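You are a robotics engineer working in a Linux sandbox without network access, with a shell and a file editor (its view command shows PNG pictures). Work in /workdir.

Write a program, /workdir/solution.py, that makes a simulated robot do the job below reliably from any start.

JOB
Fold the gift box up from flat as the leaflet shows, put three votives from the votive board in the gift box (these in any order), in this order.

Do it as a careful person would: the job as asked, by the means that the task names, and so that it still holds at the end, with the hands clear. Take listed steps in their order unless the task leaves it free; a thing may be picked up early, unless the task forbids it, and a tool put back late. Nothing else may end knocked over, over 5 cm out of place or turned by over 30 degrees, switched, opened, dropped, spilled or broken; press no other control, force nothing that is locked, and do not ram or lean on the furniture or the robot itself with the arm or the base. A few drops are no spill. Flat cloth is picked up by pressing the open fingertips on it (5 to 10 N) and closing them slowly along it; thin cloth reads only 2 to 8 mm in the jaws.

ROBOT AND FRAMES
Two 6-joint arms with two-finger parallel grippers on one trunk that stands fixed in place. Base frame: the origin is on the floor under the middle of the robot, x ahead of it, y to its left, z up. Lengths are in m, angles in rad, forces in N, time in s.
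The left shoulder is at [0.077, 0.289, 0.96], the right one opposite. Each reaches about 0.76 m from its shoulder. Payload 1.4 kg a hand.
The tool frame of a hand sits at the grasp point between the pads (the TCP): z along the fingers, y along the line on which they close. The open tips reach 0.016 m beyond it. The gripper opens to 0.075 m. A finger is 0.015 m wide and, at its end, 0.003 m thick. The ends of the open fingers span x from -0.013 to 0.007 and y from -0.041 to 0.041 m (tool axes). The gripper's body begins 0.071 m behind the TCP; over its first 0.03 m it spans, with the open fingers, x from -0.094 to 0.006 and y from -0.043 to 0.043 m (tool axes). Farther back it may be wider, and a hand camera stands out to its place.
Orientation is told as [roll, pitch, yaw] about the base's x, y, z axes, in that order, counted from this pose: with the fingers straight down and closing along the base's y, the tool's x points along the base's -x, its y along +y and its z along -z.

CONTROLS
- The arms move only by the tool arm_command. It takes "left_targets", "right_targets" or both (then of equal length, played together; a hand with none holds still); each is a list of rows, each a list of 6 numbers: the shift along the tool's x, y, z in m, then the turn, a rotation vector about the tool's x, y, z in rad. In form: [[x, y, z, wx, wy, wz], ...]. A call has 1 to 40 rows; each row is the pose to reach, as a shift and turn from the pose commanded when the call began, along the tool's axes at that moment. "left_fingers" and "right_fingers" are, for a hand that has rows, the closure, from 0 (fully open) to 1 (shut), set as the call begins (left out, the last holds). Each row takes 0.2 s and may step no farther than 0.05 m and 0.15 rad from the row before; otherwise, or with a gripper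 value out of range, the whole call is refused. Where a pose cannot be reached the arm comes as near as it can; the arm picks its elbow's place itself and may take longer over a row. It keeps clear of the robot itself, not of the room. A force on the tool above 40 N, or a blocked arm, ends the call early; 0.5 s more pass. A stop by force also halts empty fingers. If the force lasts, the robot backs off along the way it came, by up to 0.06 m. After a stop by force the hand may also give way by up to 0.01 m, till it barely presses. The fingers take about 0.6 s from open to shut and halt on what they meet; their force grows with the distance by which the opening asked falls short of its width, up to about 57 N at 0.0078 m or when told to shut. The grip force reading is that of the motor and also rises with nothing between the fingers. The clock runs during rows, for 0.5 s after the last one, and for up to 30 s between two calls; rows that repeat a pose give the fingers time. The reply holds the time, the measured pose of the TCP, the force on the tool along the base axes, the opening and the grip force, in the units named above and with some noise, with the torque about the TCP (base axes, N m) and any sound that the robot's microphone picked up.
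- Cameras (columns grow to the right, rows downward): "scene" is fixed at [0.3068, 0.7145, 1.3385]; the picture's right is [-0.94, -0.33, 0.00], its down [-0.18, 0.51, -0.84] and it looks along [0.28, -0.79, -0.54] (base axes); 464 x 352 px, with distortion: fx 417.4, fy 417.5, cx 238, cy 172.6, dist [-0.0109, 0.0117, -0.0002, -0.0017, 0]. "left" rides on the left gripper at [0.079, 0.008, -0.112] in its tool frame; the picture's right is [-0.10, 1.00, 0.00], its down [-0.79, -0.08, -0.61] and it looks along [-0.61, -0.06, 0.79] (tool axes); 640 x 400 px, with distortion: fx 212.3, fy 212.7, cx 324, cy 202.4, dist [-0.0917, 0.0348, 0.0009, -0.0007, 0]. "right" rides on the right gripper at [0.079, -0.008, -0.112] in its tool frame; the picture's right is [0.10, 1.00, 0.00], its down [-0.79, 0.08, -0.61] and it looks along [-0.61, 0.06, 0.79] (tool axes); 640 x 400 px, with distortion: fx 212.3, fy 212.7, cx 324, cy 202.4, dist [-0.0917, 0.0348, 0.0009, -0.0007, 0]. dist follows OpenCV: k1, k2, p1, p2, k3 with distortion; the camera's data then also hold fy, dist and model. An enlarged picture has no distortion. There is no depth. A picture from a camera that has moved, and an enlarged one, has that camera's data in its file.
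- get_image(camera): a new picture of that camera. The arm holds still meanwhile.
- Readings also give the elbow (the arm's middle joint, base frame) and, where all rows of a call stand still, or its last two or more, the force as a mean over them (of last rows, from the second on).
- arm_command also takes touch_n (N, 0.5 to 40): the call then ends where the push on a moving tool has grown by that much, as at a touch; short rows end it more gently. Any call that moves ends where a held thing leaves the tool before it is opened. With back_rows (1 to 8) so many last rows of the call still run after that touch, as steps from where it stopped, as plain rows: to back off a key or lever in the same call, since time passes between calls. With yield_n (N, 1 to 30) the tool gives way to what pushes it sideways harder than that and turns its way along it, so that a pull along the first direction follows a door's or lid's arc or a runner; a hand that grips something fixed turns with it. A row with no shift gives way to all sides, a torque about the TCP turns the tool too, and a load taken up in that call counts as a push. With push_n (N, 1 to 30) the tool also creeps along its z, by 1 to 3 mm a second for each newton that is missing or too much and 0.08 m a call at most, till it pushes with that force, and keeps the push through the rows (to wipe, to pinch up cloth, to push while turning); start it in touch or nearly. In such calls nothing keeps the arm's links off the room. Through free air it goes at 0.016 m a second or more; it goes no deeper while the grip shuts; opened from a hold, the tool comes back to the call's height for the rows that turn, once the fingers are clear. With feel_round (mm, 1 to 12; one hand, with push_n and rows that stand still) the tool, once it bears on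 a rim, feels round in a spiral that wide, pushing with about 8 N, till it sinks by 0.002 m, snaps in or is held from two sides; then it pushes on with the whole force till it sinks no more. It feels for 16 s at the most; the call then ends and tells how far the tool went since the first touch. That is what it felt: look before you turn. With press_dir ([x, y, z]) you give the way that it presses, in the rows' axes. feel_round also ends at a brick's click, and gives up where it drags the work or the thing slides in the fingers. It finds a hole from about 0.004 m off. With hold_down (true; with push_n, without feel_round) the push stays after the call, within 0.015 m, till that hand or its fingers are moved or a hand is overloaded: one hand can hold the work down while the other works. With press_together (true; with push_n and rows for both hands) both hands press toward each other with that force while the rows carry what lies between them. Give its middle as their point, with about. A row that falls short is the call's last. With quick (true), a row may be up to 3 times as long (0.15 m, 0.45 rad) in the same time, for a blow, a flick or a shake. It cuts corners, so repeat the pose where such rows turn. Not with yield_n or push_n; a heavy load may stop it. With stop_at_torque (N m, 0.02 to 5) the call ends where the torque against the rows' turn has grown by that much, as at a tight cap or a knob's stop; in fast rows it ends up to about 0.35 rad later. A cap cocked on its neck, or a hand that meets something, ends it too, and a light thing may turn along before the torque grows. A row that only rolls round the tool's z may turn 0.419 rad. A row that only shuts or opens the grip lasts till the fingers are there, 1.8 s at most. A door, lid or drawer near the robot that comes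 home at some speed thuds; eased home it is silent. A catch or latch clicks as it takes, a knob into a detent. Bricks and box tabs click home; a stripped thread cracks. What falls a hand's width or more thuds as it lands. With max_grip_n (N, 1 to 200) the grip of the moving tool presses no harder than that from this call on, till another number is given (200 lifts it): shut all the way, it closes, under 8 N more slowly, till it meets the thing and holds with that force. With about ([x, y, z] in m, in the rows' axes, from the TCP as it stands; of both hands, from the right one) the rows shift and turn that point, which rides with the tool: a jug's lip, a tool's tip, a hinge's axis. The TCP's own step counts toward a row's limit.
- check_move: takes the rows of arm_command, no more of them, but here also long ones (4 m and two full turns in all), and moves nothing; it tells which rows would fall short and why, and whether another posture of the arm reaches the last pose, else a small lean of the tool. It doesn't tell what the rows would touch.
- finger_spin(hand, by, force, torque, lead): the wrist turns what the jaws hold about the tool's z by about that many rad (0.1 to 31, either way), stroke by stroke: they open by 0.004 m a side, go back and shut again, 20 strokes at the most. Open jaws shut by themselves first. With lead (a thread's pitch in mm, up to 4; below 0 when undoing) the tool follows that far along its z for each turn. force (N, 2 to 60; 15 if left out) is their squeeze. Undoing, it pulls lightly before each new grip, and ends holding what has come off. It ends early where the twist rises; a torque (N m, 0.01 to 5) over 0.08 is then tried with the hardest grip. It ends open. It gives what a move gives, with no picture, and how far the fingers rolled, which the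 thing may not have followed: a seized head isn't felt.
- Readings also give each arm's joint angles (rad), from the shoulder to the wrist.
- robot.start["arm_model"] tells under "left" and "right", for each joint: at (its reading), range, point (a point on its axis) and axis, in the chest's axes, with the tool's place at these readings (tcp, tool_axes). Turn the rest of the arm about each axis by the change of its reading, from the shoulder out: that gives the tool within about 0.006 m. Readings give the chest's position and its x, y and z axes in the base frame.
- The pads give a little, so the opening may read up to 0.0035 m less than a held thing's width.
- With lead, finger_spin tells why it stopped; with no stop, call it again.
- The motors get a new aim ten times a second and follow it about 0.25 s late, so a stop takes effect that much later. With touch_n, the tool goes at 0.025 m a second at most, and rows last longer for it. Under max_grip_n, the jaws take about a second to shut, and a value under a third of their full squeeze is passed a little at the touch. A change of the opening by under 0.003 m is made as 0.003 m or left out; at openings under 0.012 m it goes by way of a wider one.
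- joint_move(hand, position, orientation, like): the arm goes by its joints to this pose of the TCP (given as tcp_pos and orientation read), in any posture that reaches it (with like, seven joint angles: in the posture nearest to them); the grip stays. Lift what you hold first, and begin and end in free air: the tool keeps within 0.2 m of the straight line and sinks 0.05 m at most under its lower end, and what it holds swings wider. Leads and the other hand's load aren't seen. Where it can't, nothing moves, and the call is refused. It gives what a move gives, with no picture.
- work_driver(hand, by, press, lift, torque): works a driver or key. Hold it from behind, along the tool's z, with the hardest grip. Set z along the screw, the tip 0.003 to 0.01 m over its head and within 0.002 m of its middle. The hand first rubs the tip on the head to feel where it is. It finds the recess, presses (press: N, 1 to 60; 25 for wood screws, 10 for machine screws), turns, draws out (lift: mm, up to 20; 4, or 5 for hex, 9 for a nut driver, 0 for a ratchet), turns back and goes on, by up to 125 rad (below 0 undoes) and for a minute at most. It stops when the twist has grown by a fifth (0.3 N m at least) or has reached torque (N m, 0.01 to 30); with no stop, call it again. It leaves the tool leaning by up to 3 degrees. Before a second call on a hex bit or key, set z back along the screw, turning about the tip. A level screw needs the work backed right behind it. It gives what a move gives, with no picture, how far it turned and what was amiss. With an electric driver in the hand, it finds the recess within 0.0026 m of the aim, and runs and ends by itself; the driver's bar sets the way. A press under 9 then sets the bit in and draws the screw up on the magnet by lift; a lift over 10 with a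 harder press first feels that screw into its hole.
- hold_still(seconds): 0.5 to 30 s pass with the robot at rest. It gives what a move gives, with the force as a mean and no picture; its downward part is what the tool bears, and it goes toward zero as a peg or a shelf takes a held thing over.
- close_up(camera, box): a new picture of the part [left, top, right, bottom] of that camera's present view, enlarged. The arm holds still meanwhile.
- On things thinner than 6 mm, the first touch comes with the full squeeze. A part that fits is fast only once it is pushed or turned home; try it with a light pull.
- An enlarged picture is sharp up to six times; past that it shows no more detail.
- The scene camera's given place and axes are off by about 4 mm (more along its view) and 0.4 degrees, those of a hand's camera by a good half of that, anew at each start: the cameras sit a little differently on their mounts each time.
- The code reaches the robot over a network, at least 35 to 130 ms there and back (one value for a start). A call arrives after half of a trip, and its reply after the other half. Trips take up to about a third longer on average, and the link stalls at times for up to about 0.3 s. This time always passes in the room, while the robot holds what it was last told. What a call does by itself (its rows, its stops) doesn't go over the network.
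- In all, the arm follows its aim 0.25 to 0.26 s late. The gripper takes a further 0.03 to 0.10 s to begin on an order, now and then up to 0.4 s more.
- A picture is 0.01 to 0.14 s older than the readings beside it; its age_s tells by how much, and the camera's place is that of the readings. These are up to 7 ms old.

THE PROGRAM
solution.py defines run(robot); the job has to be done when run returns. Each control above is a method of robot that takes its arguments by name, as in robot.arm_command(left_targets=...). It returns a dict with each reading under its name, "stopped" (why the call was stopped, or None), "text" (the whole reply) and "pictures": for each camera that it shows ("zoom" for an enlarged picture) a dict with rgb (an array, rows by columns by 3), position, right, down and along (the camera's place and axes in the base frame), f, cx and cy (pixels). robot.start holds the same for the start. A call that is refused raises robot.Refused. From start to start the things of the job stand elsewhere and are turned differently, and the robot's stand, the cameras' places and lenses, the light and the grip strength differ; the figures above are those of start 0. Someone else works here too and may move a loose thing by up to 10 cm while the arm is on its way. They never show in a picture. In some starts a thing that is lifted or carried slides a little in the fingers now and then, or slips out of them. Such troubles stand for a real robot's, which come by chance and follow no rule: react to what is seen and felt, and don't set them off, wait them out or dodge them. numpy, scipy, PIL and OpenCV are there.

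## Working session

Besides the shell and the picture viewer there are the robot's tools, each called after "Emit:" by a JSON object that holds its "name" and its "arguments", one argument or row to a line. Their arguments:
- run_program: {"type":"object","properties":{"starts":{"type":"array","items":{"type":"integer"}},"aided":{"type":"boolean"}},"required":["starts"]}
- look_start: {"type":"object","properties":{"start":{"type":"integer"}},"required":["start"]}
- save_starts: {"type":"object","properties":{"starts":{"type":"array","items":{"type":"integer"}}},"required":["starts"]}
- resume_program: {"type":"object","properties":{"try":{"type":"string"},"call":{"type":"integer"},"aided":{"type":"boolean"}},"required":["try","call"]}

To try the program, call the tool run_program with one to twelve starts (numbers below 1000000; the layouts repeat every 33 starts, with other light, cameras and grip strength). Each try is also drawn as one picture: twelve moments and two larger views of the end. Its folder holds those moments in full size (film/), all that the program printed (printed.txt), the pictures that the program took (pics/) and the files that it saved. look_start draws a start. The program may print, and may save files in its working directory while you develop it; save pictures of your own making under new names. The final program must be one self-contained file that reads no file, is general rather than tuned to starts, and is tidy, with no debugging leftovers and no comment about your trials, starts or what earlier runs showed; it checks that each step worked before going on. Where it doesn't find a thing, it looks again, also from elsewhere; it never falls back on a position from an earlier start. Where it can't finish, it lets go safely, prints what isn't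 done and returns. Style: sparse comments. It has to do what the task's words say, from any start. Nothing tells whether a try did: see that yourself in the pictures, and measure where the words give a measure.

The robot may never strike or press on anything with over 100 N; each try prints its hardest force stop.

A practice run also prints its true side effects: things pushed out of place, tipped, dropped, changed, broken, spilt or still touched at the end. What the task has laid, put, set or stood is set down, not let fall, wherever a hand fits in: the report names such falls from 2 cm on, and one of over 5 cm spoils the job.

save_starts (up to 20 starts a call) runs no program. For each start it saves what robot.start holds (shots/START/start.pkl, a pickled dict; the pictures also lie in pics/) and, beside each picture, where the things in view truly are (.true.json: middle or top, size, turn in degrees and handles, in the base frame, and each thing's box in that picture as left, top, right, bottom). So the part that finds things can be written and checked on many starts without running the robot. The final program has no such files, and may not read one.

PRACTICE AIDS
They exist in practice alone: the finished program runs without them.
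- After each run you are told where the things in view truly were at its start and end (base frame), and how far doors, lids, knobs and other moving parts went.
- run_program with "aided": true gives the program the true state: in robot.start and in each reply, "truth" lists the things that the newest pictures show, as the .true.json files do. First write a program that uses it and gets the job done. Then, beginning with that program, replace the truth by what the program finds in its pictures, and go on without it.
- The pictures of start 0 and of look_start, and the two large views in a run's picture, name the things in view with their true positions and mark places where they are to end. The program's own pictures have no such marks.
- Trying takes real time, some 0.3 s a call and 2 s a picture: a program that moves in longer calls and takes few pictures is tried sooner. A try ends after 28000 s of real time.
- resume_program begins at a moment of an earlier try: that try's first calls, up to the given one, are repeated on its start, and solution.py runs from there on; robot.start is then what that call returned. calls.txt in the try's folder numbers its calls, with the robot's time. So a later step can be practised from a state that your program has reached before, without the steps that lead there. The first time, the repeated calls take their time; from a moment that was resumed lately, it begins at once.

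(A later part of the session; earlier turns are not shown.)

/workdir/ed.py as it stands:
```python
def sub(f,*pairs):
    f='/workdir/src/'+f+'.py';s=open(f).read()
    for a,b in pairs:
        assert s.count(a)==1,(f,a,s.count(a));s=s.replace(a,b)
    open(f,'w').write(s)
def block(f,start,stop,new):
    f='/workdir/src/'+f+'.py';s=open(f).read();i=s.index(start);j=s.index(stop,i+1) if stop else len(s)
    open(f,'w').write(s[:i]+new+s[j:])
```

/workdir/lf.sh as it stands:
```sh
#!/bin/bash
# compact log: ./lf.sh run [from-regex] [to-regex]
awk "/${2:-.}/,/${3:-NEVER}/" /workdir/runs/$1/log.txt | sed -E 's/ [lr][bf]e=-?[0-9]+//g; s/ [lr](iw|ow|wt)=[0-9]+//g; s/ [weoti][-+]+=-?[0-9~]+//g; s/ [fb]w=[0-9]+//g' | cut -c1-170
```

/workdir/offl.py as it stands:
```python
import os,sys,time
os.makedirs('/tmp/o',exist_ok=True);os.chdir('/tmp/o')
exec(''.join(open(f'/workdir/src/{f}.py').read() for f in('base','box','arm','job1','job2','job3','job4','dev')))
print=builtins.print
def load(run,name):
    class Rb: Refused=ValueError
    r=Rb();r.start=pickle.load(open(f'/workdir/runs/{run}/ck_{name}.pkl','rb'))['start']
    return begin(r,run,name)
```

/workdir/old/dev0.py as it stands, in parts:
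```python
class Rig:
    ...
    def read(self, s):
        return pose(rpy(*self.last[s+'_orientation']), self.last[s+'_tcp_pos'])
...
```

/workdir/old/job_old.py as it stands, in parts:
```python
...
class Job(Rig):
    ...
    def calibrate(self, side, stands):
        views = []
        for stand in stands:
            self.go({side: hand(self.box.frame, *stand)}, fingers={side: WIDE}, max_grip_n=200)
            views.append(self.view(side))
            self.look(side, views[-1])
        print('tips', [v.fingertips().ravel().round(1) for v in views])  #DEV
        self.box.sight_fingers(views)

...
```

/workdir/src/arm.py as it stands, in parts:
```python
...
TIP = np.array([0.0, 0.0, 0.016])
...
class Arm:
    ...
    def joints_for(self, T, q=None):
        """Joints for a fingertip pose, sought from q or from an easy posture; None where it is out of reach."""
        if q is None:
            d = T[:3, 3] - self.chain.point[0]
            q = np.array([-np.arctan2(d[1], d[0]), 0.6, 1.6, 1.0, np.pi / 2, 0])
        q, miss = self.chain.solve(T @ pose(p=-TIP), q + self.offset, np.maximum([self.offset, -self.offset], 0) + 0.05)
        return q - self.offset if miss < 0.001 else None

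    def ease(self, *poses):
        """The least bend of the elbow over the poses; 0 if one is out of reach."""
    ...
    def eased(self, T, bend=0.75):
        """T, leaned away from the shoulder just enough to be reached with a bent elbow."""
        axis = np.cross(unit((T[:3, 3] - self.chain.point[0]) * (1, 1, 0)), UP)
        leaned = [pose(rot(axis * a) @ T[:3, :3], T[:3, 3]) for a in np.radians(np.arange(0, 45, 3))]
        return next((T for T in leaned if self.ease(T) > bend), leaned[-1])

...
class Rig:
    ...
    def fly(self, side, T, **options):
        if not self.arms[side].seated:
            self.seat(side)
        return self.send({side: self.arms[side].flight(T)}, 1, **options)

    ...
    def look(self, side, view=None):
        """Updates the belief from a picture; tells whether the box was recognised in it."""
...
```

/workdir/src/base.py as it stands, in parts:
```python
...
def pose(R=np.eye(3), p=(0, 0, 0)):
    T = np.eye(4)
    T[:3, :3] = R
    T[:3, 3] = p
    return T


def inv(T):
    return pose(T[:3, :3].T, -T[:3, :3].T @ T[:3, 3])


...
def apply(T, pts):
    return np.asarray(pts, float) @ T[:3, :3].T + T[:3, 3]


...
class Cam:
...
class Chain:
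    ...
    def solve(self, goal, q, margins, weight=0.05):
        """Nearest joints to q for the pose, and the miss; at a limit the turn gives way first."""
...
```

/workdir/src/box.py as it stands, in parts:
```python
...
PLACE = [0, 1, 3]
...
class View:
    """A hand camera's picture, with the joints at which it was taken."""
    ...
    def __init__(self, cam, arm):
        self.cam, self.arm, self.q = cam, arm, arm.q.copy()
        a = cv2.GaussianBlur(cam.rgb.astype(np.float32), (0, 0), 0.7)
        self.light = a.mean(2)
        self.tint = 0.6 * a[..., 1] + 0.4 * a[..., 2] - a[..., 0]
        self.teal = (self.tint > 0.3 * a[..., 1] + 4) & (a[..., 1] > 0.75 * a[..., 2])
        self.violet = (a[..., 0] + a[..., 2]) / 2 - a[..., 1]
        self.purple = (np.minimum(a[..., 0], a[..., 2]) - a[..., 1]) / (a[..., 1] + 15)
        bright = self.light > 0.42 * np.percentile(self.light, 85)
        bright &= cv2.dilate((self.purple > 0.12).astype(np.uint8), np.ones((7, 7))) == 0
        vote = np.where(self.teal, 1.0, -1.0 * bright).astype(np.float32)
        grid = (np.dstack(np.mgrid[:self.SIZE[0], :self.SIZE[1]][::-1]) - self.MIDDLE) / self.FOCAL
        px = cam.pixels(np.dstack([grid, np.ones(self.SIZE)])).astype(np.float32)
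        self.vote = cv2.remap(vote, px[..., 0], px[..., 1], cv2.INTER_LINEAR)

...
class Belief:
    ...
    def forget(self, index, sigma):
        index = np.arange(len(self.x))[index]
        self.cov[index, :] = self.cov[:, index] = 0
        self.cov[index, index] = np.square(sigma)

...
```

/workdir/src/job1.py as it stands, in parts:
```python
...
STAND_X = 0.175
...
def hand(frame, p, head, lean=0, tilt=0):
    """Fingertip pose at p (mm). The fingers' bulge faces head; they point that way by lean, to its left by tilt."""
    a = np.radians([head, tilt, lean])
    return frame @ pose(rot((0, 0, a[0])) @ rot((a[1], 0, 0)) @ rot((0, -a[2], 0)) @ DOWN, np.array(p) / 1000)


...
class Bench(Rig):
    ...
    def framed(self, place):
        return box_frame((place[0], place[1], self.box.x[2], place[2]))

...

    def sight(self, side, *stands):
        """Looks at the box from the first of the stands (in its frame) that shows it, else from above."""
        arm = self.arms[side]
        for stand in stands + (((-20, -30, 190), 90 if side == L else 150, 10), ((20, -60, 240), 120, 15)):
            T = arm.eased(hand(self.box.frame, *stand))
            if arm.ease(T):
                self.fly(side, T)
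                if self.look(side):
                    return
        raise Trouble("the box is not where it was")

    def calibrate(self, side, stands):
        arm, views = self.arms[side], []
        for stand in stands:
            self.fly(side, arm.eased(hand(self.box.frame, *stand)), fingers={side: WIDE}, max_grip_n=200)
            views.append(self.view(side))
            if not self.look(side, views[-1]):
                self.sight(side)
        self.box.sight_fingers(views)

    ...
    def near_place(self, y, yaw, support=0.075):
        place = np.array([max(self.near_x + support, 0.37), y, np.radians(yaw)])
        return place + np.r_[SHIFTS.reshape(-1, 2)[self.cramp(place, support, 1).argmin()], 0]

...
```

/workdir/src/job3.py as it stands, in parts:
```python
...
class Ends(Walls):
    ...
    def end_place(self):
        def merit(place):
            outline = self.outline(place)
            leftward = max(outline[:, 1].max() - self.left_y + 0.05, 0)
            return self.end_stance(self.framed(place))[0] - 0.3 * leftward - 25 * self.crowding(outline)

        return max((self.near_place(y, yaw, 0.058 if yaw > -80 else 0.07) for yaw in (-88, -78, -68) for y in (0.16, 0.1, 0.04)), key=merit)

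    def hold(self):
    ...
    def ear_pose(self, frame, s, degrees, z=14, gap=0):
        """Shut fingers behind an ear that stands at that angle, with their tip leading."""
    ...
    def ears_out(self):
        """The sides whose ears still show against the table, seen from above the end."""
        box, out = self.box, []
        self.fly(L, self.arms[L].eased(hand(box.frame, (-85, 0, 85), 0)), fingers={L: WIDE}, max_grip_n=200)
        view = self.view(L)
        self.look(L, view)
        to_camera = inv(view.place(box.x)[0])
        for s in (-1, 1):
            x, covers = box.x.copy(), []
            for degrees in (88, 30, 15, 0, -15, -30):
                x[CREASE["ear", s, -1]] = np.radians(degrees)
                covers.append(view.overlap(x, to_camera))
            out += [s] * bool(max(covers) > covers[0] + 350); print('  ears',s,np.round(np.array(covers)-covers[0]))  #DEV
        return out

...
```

```bash
cd /workdir && grep -B2 -A1 "out of reach" runs/097_start56/log.txt | sed -E 's/ [lr][bf]e=-?[0-9]+//g' | cut -c1-210 | head -24; grep -A8 "^Trouble" runs/097_start56/log.txt | grep "line" | cut -c1-100; grep "end stance" runs/097_start56/log.txt; grep -B1 "out of reach" runs/097_start62/log.txt | cut -c1-200; ./lf.sh 097_start87 fill_1 fill_6 | grep -v "moved\|round\|gripped"
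```

```text
   held: +[52.3 -59.4 15.3] -[52.3 -57.2 15.3] al -2.2 w 2.2 N 31 F [-1  1 15] bw=85 fw=87 box 0.384 0.028 -68
> held_1 #310 clicks 0 bw=85 fw=87 box 0.384 0.028 -68
  TEXT left hand out of reach, approached as far as the arm can: row 5 (row 5: the arm would meet the robot's body; short by 0.016 m and 0.0 rad)
Trouble in closing the first end: an arm fell short of its aim
--
   held: +[51.0 -62.1 13.6] -[51.0 -59.9 13.7] al -1.7 w 2.2 N 31 F [ 1  0 22] bw=85 fw=88 box 0.386 0.030 -67
> held_2 #335 clicks 0 bw=85 fw=88 box 0.386 0.030 -67
  TEXT left hand out of reach, approached as far as the arm can: row 5 (row 5: the arm would meet the robot's body; short by 0.008 m and 0.0 rad)
   behind: +[-120.1 -96.9 21.9] -[-120.1 -96.9 21.9] al 1.1 w 0.0 N 9 F [ 0 -1  1] bw=85 fw=88 box 0.386 0.030 -67
--
   held: +[49.7 -56.7 15.8] -[49.7 -54.5 15.8] al -0.1 w 2.2 N 31 F [ 1 -1 21] bw=90 fw=88 liw=90 low=90 lwt=89 box 0.380 0.027 113
> held_3 #442 clicks 2 bw=90 fw=88 liw=90 low=90 lwt=89 box 0.380 0.027 113
  TEXT left hand out of reach, approached as far as the arm can: row 4 (row 4: the arm would meet the robot's body; short by 0.004 m and 0.0 rad)
   behind: +[-118.2 -96.3 30.9] -[-118.2 -96.3 30.9] al 1.6 w 0.0 N 39 F [0 0 1] bw=90 fw=88 liw=90 low=89 lwt=89 box 0.380 0.028 113
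--
  look#472 l 161 s0.05 0.373 0.028 0.743 -66.6 w-=91 e--=88~3 e-+=88~3 w+=91 e+-=88~3 e++=88~3 o-=11~15 o+=89 t+=90 i+=90 | T bw=89 fw=89 liw=90 low=89 lwt=89 rwt=30 box 0.379 0.028 113
   off: +[-251.0 -15.1 85.8] -[-190.2 -14.8 120.8] al -29.9 w 70.1 N 0 F [1 1 0] bw=89 fw=89 liw=90 low=89 lwt=89 rwt=30 box 0.379 0.028 113
  TEXT left hand out of reach, approached as far as the arm can: row 4 (row 4: the arm would meet the robot's body; short by 0.005 m and 0.0 rad)
   behind: +[-117.0 -94.7 33.9] -[-117.0 -94.7 33.9] al 1.4 w 0.0 N 29 F [0 0 1] bw=89 fw=89 liw=90 low=89 lwt=89 rwt=30 box 0.379 0.028 113
  File "solution.py", line 1321, in close_end
  File "solution.py", line 1214, in tuck_ears
  File "solution.py", line 1564, in work
  File "solution.py", line 1557, in <lambda>
  File "solution.py", line 1327, in close_end
end stance 0 50 18 33
end stance 0 50 18 33
end stance 0 50 18 33
end stance 0 50 18 33
   top0: +[-100.0 -0.4 57.0] -[-100.0 -0.4 57.0] al -0.1 w 0.0 N 41 F [-2 -1  4] bw=91 lbe=90 lfe=90 liw=90 low=90 lwt=90 rbe=90 rfe=90 riw=92 row=90 rwt=89 box 0.445 0.099 102
  TEXT right hand out of reach, approached as far as the arm can: row 1 (row 1: the arm can't take that pose from this posture; short by 0.0 m and 0.07 rad)
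> fill_1 #467 clicks 2 box 0.435 -0.008 88
  votives [ 629 -218][14 12  2] [ 546 -238][16 10  1] [ 461 -258][16  8  2]
  look#471 r 89 s0.00 0.451 0.003 0.743 -90.7 | T box 0.435 -0.008 88
  votives 
stance 22.0 -0.029
  votives [ 608 -223][-7  7  1] [ 536 -240][ 6  8 -2] [ 457 -259][12  7 -5]
  votives [ 605 -223][-10   7   0] [ 546 -237][16 11 -8] [ 461 -257][16  9 -5]
  look#480 r 16 s0.11 0.446 0.003 0.743 -91.9 | T box 0.435 -0.008 88
  look#480 r 34 s0.08 0.435 -0.022 0.744 -92.5 | T box 0.435 -0.008 88
   put: +[234.9 16.7 19.1] -[279.4 21.9 18.7] al 0.5 w 44.8 N 21 F [-1  0  3] box 0.435 -0.008 88
  look#497 r 225 s0.05 0.450 -0.001 0.743 -90.4 | T box 0.435 -0.008 88
  votives [ 643 -219][28 11  1] [ 557 -241][27  7  1]
> fill_2 #497 clicks 2 box 0.435 -0.008 88
  votives [ 630 -216][15 14  1] [ 547 -237][17 11  1] [ 469 -257][17  9  2]
  look#501 r 85 s0.00 0.452 0.004 0.743 -90.7 | T box 0.435 -0.008 88
  votives 
stance 22.0 -0.029
  votives [ 611 -222][-4  8  1] [ 539 -240][ 9  8 -3] [ 467 -258][15  8 -6]
  votives [ 610 -222][-5  8  0] [ 545 -237][15 11 -6] [ 469 -256][17 10 -5]
  look#511 r 18 s0.13 0.446 0.004 0.743 -91.8 | T box 0.435 -0.008 88
  look#511 r 38 s0.07 0.444 -0.025 0.743 -92.5 | T box 0.435 -0.008 88
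   put: +[236.0 17.0 15.8] -[280.4 22.3 15.6] al 0.3 w 44.8 N 22 F [ 1 -1  3] box 0.435 -0.008 88
  look#527 r 223 s0.04 0.451 -0.001 0.743 -90.3 | T box 0.435 -0.008 88
  votives [ 644 -219][29 11  1] [ 558 -240][28  8  1]
> fill_3 #527 clicks 2 box 0.435 -0.008 88
  votives [ 629 -217][14 13  1] [ 546 -237][16 11  1] [ 465 -258][16  9  1]
  look#531 r 85 s0.00 0.451 0.004 0.743 -90.6 | T box 0.435 -0.008 88
  votives 
stance 22.0 -0.029
  votives [ 612 -221][-3  9  1] [ 540 -239][10  9 -3] [ 464 -258][15  9 -6]
  votives [ 611 -221][-4  9  0] [ 546 -237][16 11 -5] [ 466 -257][17 10 -4]
  look#540 r 16 s0.11 0.446 0.004 0.743 -91.7 | T box 0.435 -0.008 88
  look#540 r 41 s0.06 0.444 -0.021 0.743 -92.7 | T box 0.435 -0.008 88
   put: +[212.7 30.2 17.8] -[257.0 36.8 17.9] al -0.1 w 44.8 N 23 F [ 0 -2  6] box 0.435 -0.008 88
  look#553 r 230 s0.04 0.450 -0.003 0.743 -90.3 | T box 0.435 -0.008 88
  votives [ 642 -220][27 10  1] [ 557 -242][27  6  1]
> fill_4 #553 clicks 2 box 0.435 -0.008 88
  votives [ 631 -218][16 12  1] [ 547 -238][17 10  1] [ 463 -261][17  8  2]
  look#557 r 84 s0.00 0.451 0.004 0.743 -90.5 | T box 0.435 -0.008 88
  votives 
stance 22.0 -0.029
  votives [ 612 -223][-3  7  1] [ 539 -240][ 9  8 -3] [ 460 -262][14  7 -5]
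  votives [ 610 -222][-5  8  0] [ 546 -237][16 11 -6] [ 462 -261][16  8 -4]
  look#566 r 18 s0.12 0.446 0.004 0.743 -92.1 | T box 0.435 -0.008 88
  look#566 r 46 s0.07 0.444 -0.023 0.743 -92.6 | T box 0.435 -0.008 88
   put: +[212.9 26.5 17.6] -[257.3 32.5 17.2] al 0.5 w 44.8 N 22 F [ 1 -1  6] box 0.435 -0.008 88
  look#580 r 231 s0.04 0.451 -0.004 0.743 -90.3 | T box 0.435 -0.008 88
  votives [ 644 -222][29  8  1] [ 558 -243][28  5  1]
> fill_5 #580 clicks 2 box 0.435 -0.008 88
  votives [ 632 -219][17 11  1] [ 548 -240][18  8  1] [ 460 -263][18  6  2]
  look#584 r 88 s0.00 0.452 0.003 0.743 -90.7 | T box 0.435 -0.008 88
  votives 
stance 22.0 -0.029
  votives [ 611 -223][-4  7  1] [ 538 -241][ 8  7 -3] [ 456 -263][14  6 -5]
  votives [ 609 -223][-6  7  0] [ 545 -238][15 10 -6] [ 458 -261][16  8 -4]
  look#593 r 18 s0.09 0.447 0.003 0.743 -91.7 | T box 0.435 -0.008 88
  look#593 r 37 s0.05 0.445 -0.019 0.743 -92.4 | T box 0.435 -0.008 88
   put: +[-64.5 -23.3 21.3] -[-63.2 21.5 20.9] al 0.4 w 44.8 N 23 F [ 2 -2  3] box 0.435 -0.008 88
  look#607 r 231 s0.04 0.452 -0.008 0.743 -90.6 | T box 0.435 -0.008 88
  votives [ 645 -227][30  3  1] [ 558 -247][28  1  1] [445  34][15  1  4]
> fill_6 #607 clicks 2 box 0.435 -0.008 88
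```

```bash
cd /workdir && python3 - <<'E'
import cv2,numpy as np,glob
fs=['runs/097_start87/fit_0480.jpg','runs/097_start87/fit_0593.jpg']
import re
for d in ('097_start57','097_start62'):
    L=open(f'runs/{d}/log.txt').read().split('\n')
    n=[int(re.search(r'look#(\d+)',L[i+1])[1]) for i,l in enumerate(L) if 'gripped' in l and 'look#' in L[i+1]]
    fs+=[f'runs/{d}/fit_{k:04d}.jpg' for k in n[::2][:2]]
ims=[cv2.imread(f)[:300,70:570] for f in fs[:6]]
cv2.imwrite('v/a.png',np.vstack([np.hstack(ims[:3]),np.hstack(ims[3:])]))
E
grep -h -A2 "gripped" runs/09[47]*/log.txt | grep "look#" | awk '{print $3,$4}' | sort -n | tr '\n' ';'
```

```text
16 s0.11;16 s0.11;18 s0.09;18 s0.12;18 s0.13;34 s0.08;37 s0.02;37 s0.05;38 s0.07;41 s0.06;44 s0.02;46 s0.07;47 s0.00;47 s0.02;48 s0.01;48 s0.01;48 s0.02;49 s0.01;50 s0.02;51 s0.03;52 s0.00;52 s0.00;52 s0.00;53 s0.00;54 s0.00;54 s0.00;54 s0.01;55 s0.00;55 s0.03;56 s0.01;56 s0.01;56 s0.01;56 s0.02;57 s0.01;57 s0.02;58 s0.00;58 s0.02;59 s0.00;73 s0.00;97 s0.04;100 s0.03;103 s0.06;104 s0.03;105 s0.04;109 s0.05;112 s0.01;114 s0.02;119 s0.03;121 s0.02;131 s0.02;132 s0.03;137 s0.02;138 s0.05;
```

View /workdir/v/a.png

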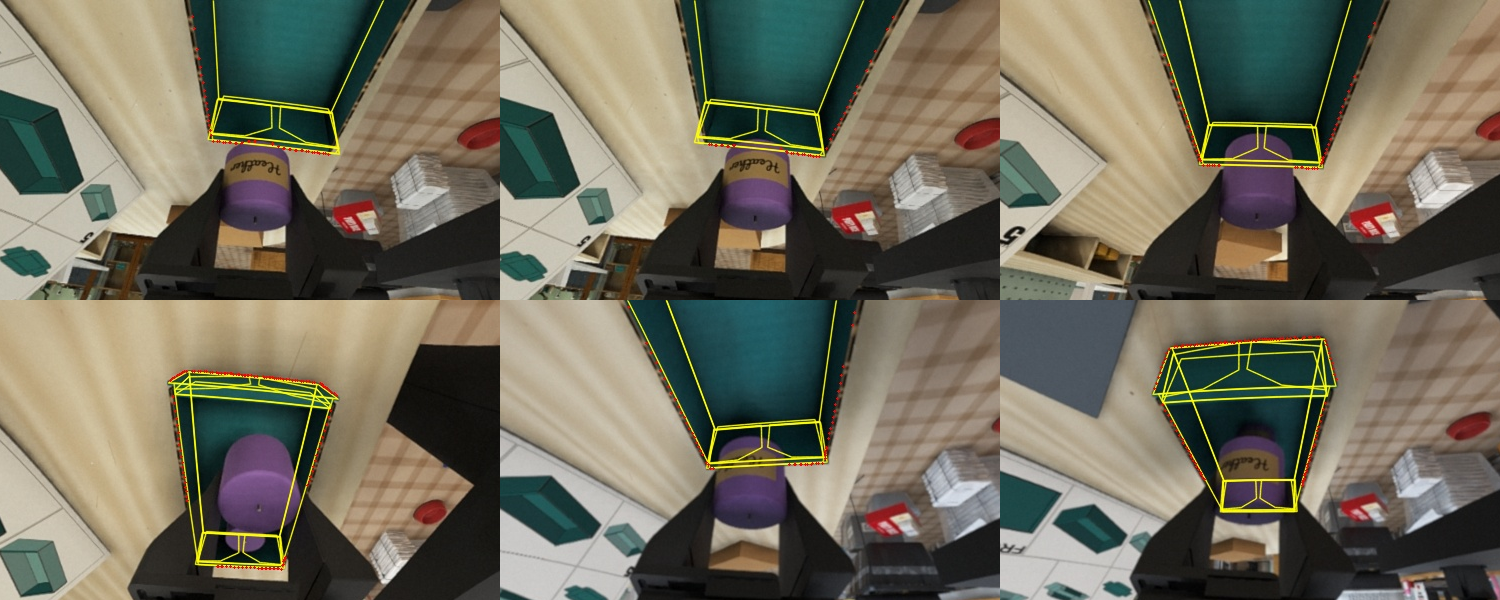

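```bash
cd /workdir && cp -r src old/src_097 && python3 - <<'E'
import sys;sys.path.insert(0,'/workdir')
from ed import *
sub('box',('''        bright = self.light > 0.42 * np.percentile(self.light, 85)
        bright &= cv2.dilate((self.purple > 0.12).astype(np.uint8), np.ones((7, 7))) == 0
''','''        # The votives' labels would pass for the table.
        wax = cv2.dilate((self.purple > 0.12).astype(np.uint8), np.ones((7, 7)))
        for contour in cv2.findContours(wax, cv2.RETR_EXTERNAL, cv2.CHAIN_APPROX_SIMPLE)[0]:
            cv2.fillConvexPoly(self.light, cv2.convexHull(contour), 0)
        bright = self.light > 0.42 * np.percentile(self.light, 85)
'''))
sub('job1',('''    def sight(self, side, *stands):
        """Looks at the box from the first of the stands (in its frame) that shows it, else from above."""
        arm = self.arms[side]
        for stand in stands + (((-20, -30, 190), 90 if side == L else 150, 10), ((20, -60, 240), 120, 15)):
            T = arm.eased(hand(self.box.frame, *stand))
            if arm.ease(T):
''','''    def stand(self, side, p, head, lean=0):
        """A pose in the box's frame to look from, turned and leaned as far as the arm needs."""
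        arm = self.arms[side]
        for turn in (0, -15, 15, -30, 30, -50, 50):
            T = arm.eased(hand(self.box.frame, p, head + turn, lean))
            if arm.ease(T) > 0.3:
                break
        return T

    def sight(self, side, *stands):
        """Looks at the box from the first of the stands that shows it, else from above."""
        for stand in stands + (((-20, -30, 190), 90 if side == L else 150, 10), ((20, -60, 240), 120, 15)):
            T = self.stand(side, *stand)
            if self.arms[side].ease(T):
'''),
('''        arm, views = self.arms[side], []
        for stand in stands:
            self.fly(side, arm.eased(hand(self.box.frame, *stand)), fingers''','''        views = []
        for stand in stands:
            self.fly(side, self.stand(side, *stand), fingers'''))
sub('job3',('self.fly(L, self.arms[L].eased(hand(box.frame, (-85, 0, 85), 0)), fingers','self.fly(L, self.stand(L, (-85, 0, 85), 0), fingers'),
('''        return max((self.near_place(y, yaw, 0.058 if yaw > -80 else 0.07) for yaw in (-88, -78, -68) for y in (0.16, 0.1, 0.04)), key=merit)
''','''        def clear_of_stand(place):
            motors = apply(self.ear_pose(self.framed(place), -1, -36, 14, 18), [(-0.07, y, -0.073) for y in (-0.03, 0.03)])
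            return place + (max(STAND_X + 0.04 - motors[:, 0].min(), 0), 0, 0)

        places = [self.near_place(y, yaw, 0.058 if yaw > -80 else 0.07) for yaw in (-88, -78, -68) for y in (0.16, 0.1, 0.04)]
        return max(map(clear_of_stand, places), key=merit)
'''))
E
cat > relook.py <<'E'
# re-runs the box fit on saved pictures: python3 relook.py run ck side pic...
import json
exec(open('/workdir/offl.py').read())
run,ck,side=sys.argv[1:4]
for n in sys.argv[4:]:
    g=load(run,ck);a=g.arms[side];f=f'/workdir/runs/{run}/pics/{n}_{side}'
    d=json.load(open(f+'.json'));d['rgb']=cv2.imread(f+'.png')[:,:,::-1];cam=Cam(d)
    a.q=a.joints_for(cam.T@inv(a.camera)@pose(p=TIP));a.q=a.chain.solve(cam.T@inv(a.camera),a.q,(-.1,-.1))[0]
    g.box.forget(PLACE,(.006,.006,.04));g.look(side,View(cam,a))
E
grep -n get_image runs/097_start87/calls.txt | awk '{print $1}' | cut -d: -f1 > /tmp/c; ls runs/097_start87/pics/*.png | xargs -n1 basename | tail -n +4 | paste - /tmp/c | grep -E "\s(480|511|540|593)$"; cat plan4.py | head -40
```

```text
534_right.png	480
567_right.png	511
597_right.png	540
651_right.png	593
from plan import *
import os
exec(open('plan3.py').read().split('def route')[0])
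def route(g,place,i,support=.06,show=False):
    box=g.box
    if hasattr(g,'route'): r=[box.x[PLACE]]+g.route(place,support)
    else:
        way=place-box.x[PLACE];count=int(max(np.linalg.norm(way[:2])/.03,abs(way[2])/.15))+1
        r=[box.x[PLACE]]+[g.clear_place(box.x[PLACE]+way*(k+1)/count,support) for k in range(count-1)]+[place]
    G=np.min([gap(g,a+s*(b-a),i) for a,b in zip(r,r[1:]) for s in(.25,.5,.75,1)],0)
    if show: print([f(a)+'%.0f'%(gap(g,a,i)[0]*1e3) for a in r])
    box.x[PLACE]=place
    return f'{f(place)}[{G[0]*1e3:.0f}'+(f',M{G[1]*1e3:.0f}' if G[1]<.05 else '')+']'
if __name__=='__main__':
  for i in (map(int,sys.argv[1:]) if sys.argv[1:] else range(33)):
    g=setup(i);g.board=g.board+np.random.default_rng(int(os.environ.get('S',0))+i).normal(0,.004,(3,2))+np.random.default_rng(int(os.environ.get('S',0))+i+99).normal(0,.004,2);box=g.box;t=time.time();s=f'{i}';show=len(sys.argv)==2
    for w in(-1,1):
        p=g.wall_place(w);s+=' '+((route(g,p,i,.065,show) if w>0 else f(p)) if not g.is_at(p) else 'stay')+'%.2f'%g.stance(g.framed(p),w,0)[0];box.x[PLACE]=p
        box.expect(('wall',w),90,1)
        for e in(-1,1): box.expect(('ear',w,e),-30,1)
    for k in range(2):
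        p=g.end_place();s+=' '+route(g,p,i,.06,show)+f'{g.end_stance(g.framed(p))[0]:.1f}'
        for n in('outer','top','inner'): box.expect((n,-1),90,1)
        for w in(-1,1): box.expect(('ear',w,-1),90,1)
        if not k: box.swap_ends()
    p=g.fill_place();s+=' F'+route(g,p,i,.06)+'%.0f'%g.fill_cost(p)
    print(s.replace('0.','.'),flush=True)
```

```bash
cd /workdir && ls && cat mk.sh && cat final.py && cat relook.py && wc -l src/*.py
```

```text
__pycache__
body.py
body2.py
bodyBF.pkl
cal.py
cal2.py
cal3.py
cal4.py
caldata.pkl
ed.py
final.py
fr.py
last.sh
lay2.py
lay3.py
layout.py
lf.sh
lg.sh
mk.sh
montage.py
offl.py
old
pics
plan.py
plan2.py
plan3.py
plan4.py
reach.py
relook.py
runs
sh.sh
shots
solution.py
src
start0
sum.py
tipcal.py
tools.py
v
vt.py
vt1.py
vt2.py
vt3.py
vt4.py
vt5.py
vt6.py
#!/bin/bash
cd /workdir; cat src/base.py src/box.py src/arm.py $(ls src/job*.py) src/dev.py src/$1.py > solution.py; python3 -m py_compile solution.py
import re,py_compile
out=[]
for f in 'base box arm job1 job2 job3 job4'.split():
    for line in open(f'src/{f}.py').read().split('\n'):
        if line.endswith('#DEV'):
            if '; ' not in line: continue
            line=line[:line.index('; ')]
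        out.append(line)
text=re.sub(r'\n{4,}','\n\n\n','\n'.join(out)).rstrip()+'\n'
open('solution.py','w').write(text);py_compile.compile('solution.py',doraise=True)
print(len(text.split('\n')),'lines',[w for w in ('DEV','rep(','state(','dev_','truth') if w in text])
# re-runs the box fit on saved pictures: python3 relook.py run ck side pic...
import json
exec(open('/workdir/offl.py').read())
run,ck,side=sys.argv[1:4]
for n in sys.argv[4:]:
    g=load(run,ck);a=g.arms[side];f=f'/workdir/runs/{run}/pics/{n}_{side}'
    d=json.load(open(f+'.json'));d['rgb']=cv2.imread(f+'.png')[:,:,::-1];cam=Cam(d)
    a.q=a.joints_for(cam.T@inv(a.camera)@pose(p=TIP));a.q=a.chain.solve(cam.T@inv(a.camera),a.q,(-.1,-.1))[0]
    g.box.forget(PLACE,(.006,.006,.04));g.look(side,View(cam,a))
  257 src/arm.py
  122 src/base.py
  321 src/box.py
   85 src/dev.py
    6 src/e1.py
  246 src/job1.py
  147 src/job2.py
  258 src/job3.py
  244 src/job4.py
    4 src/main.py
 1690 total
```

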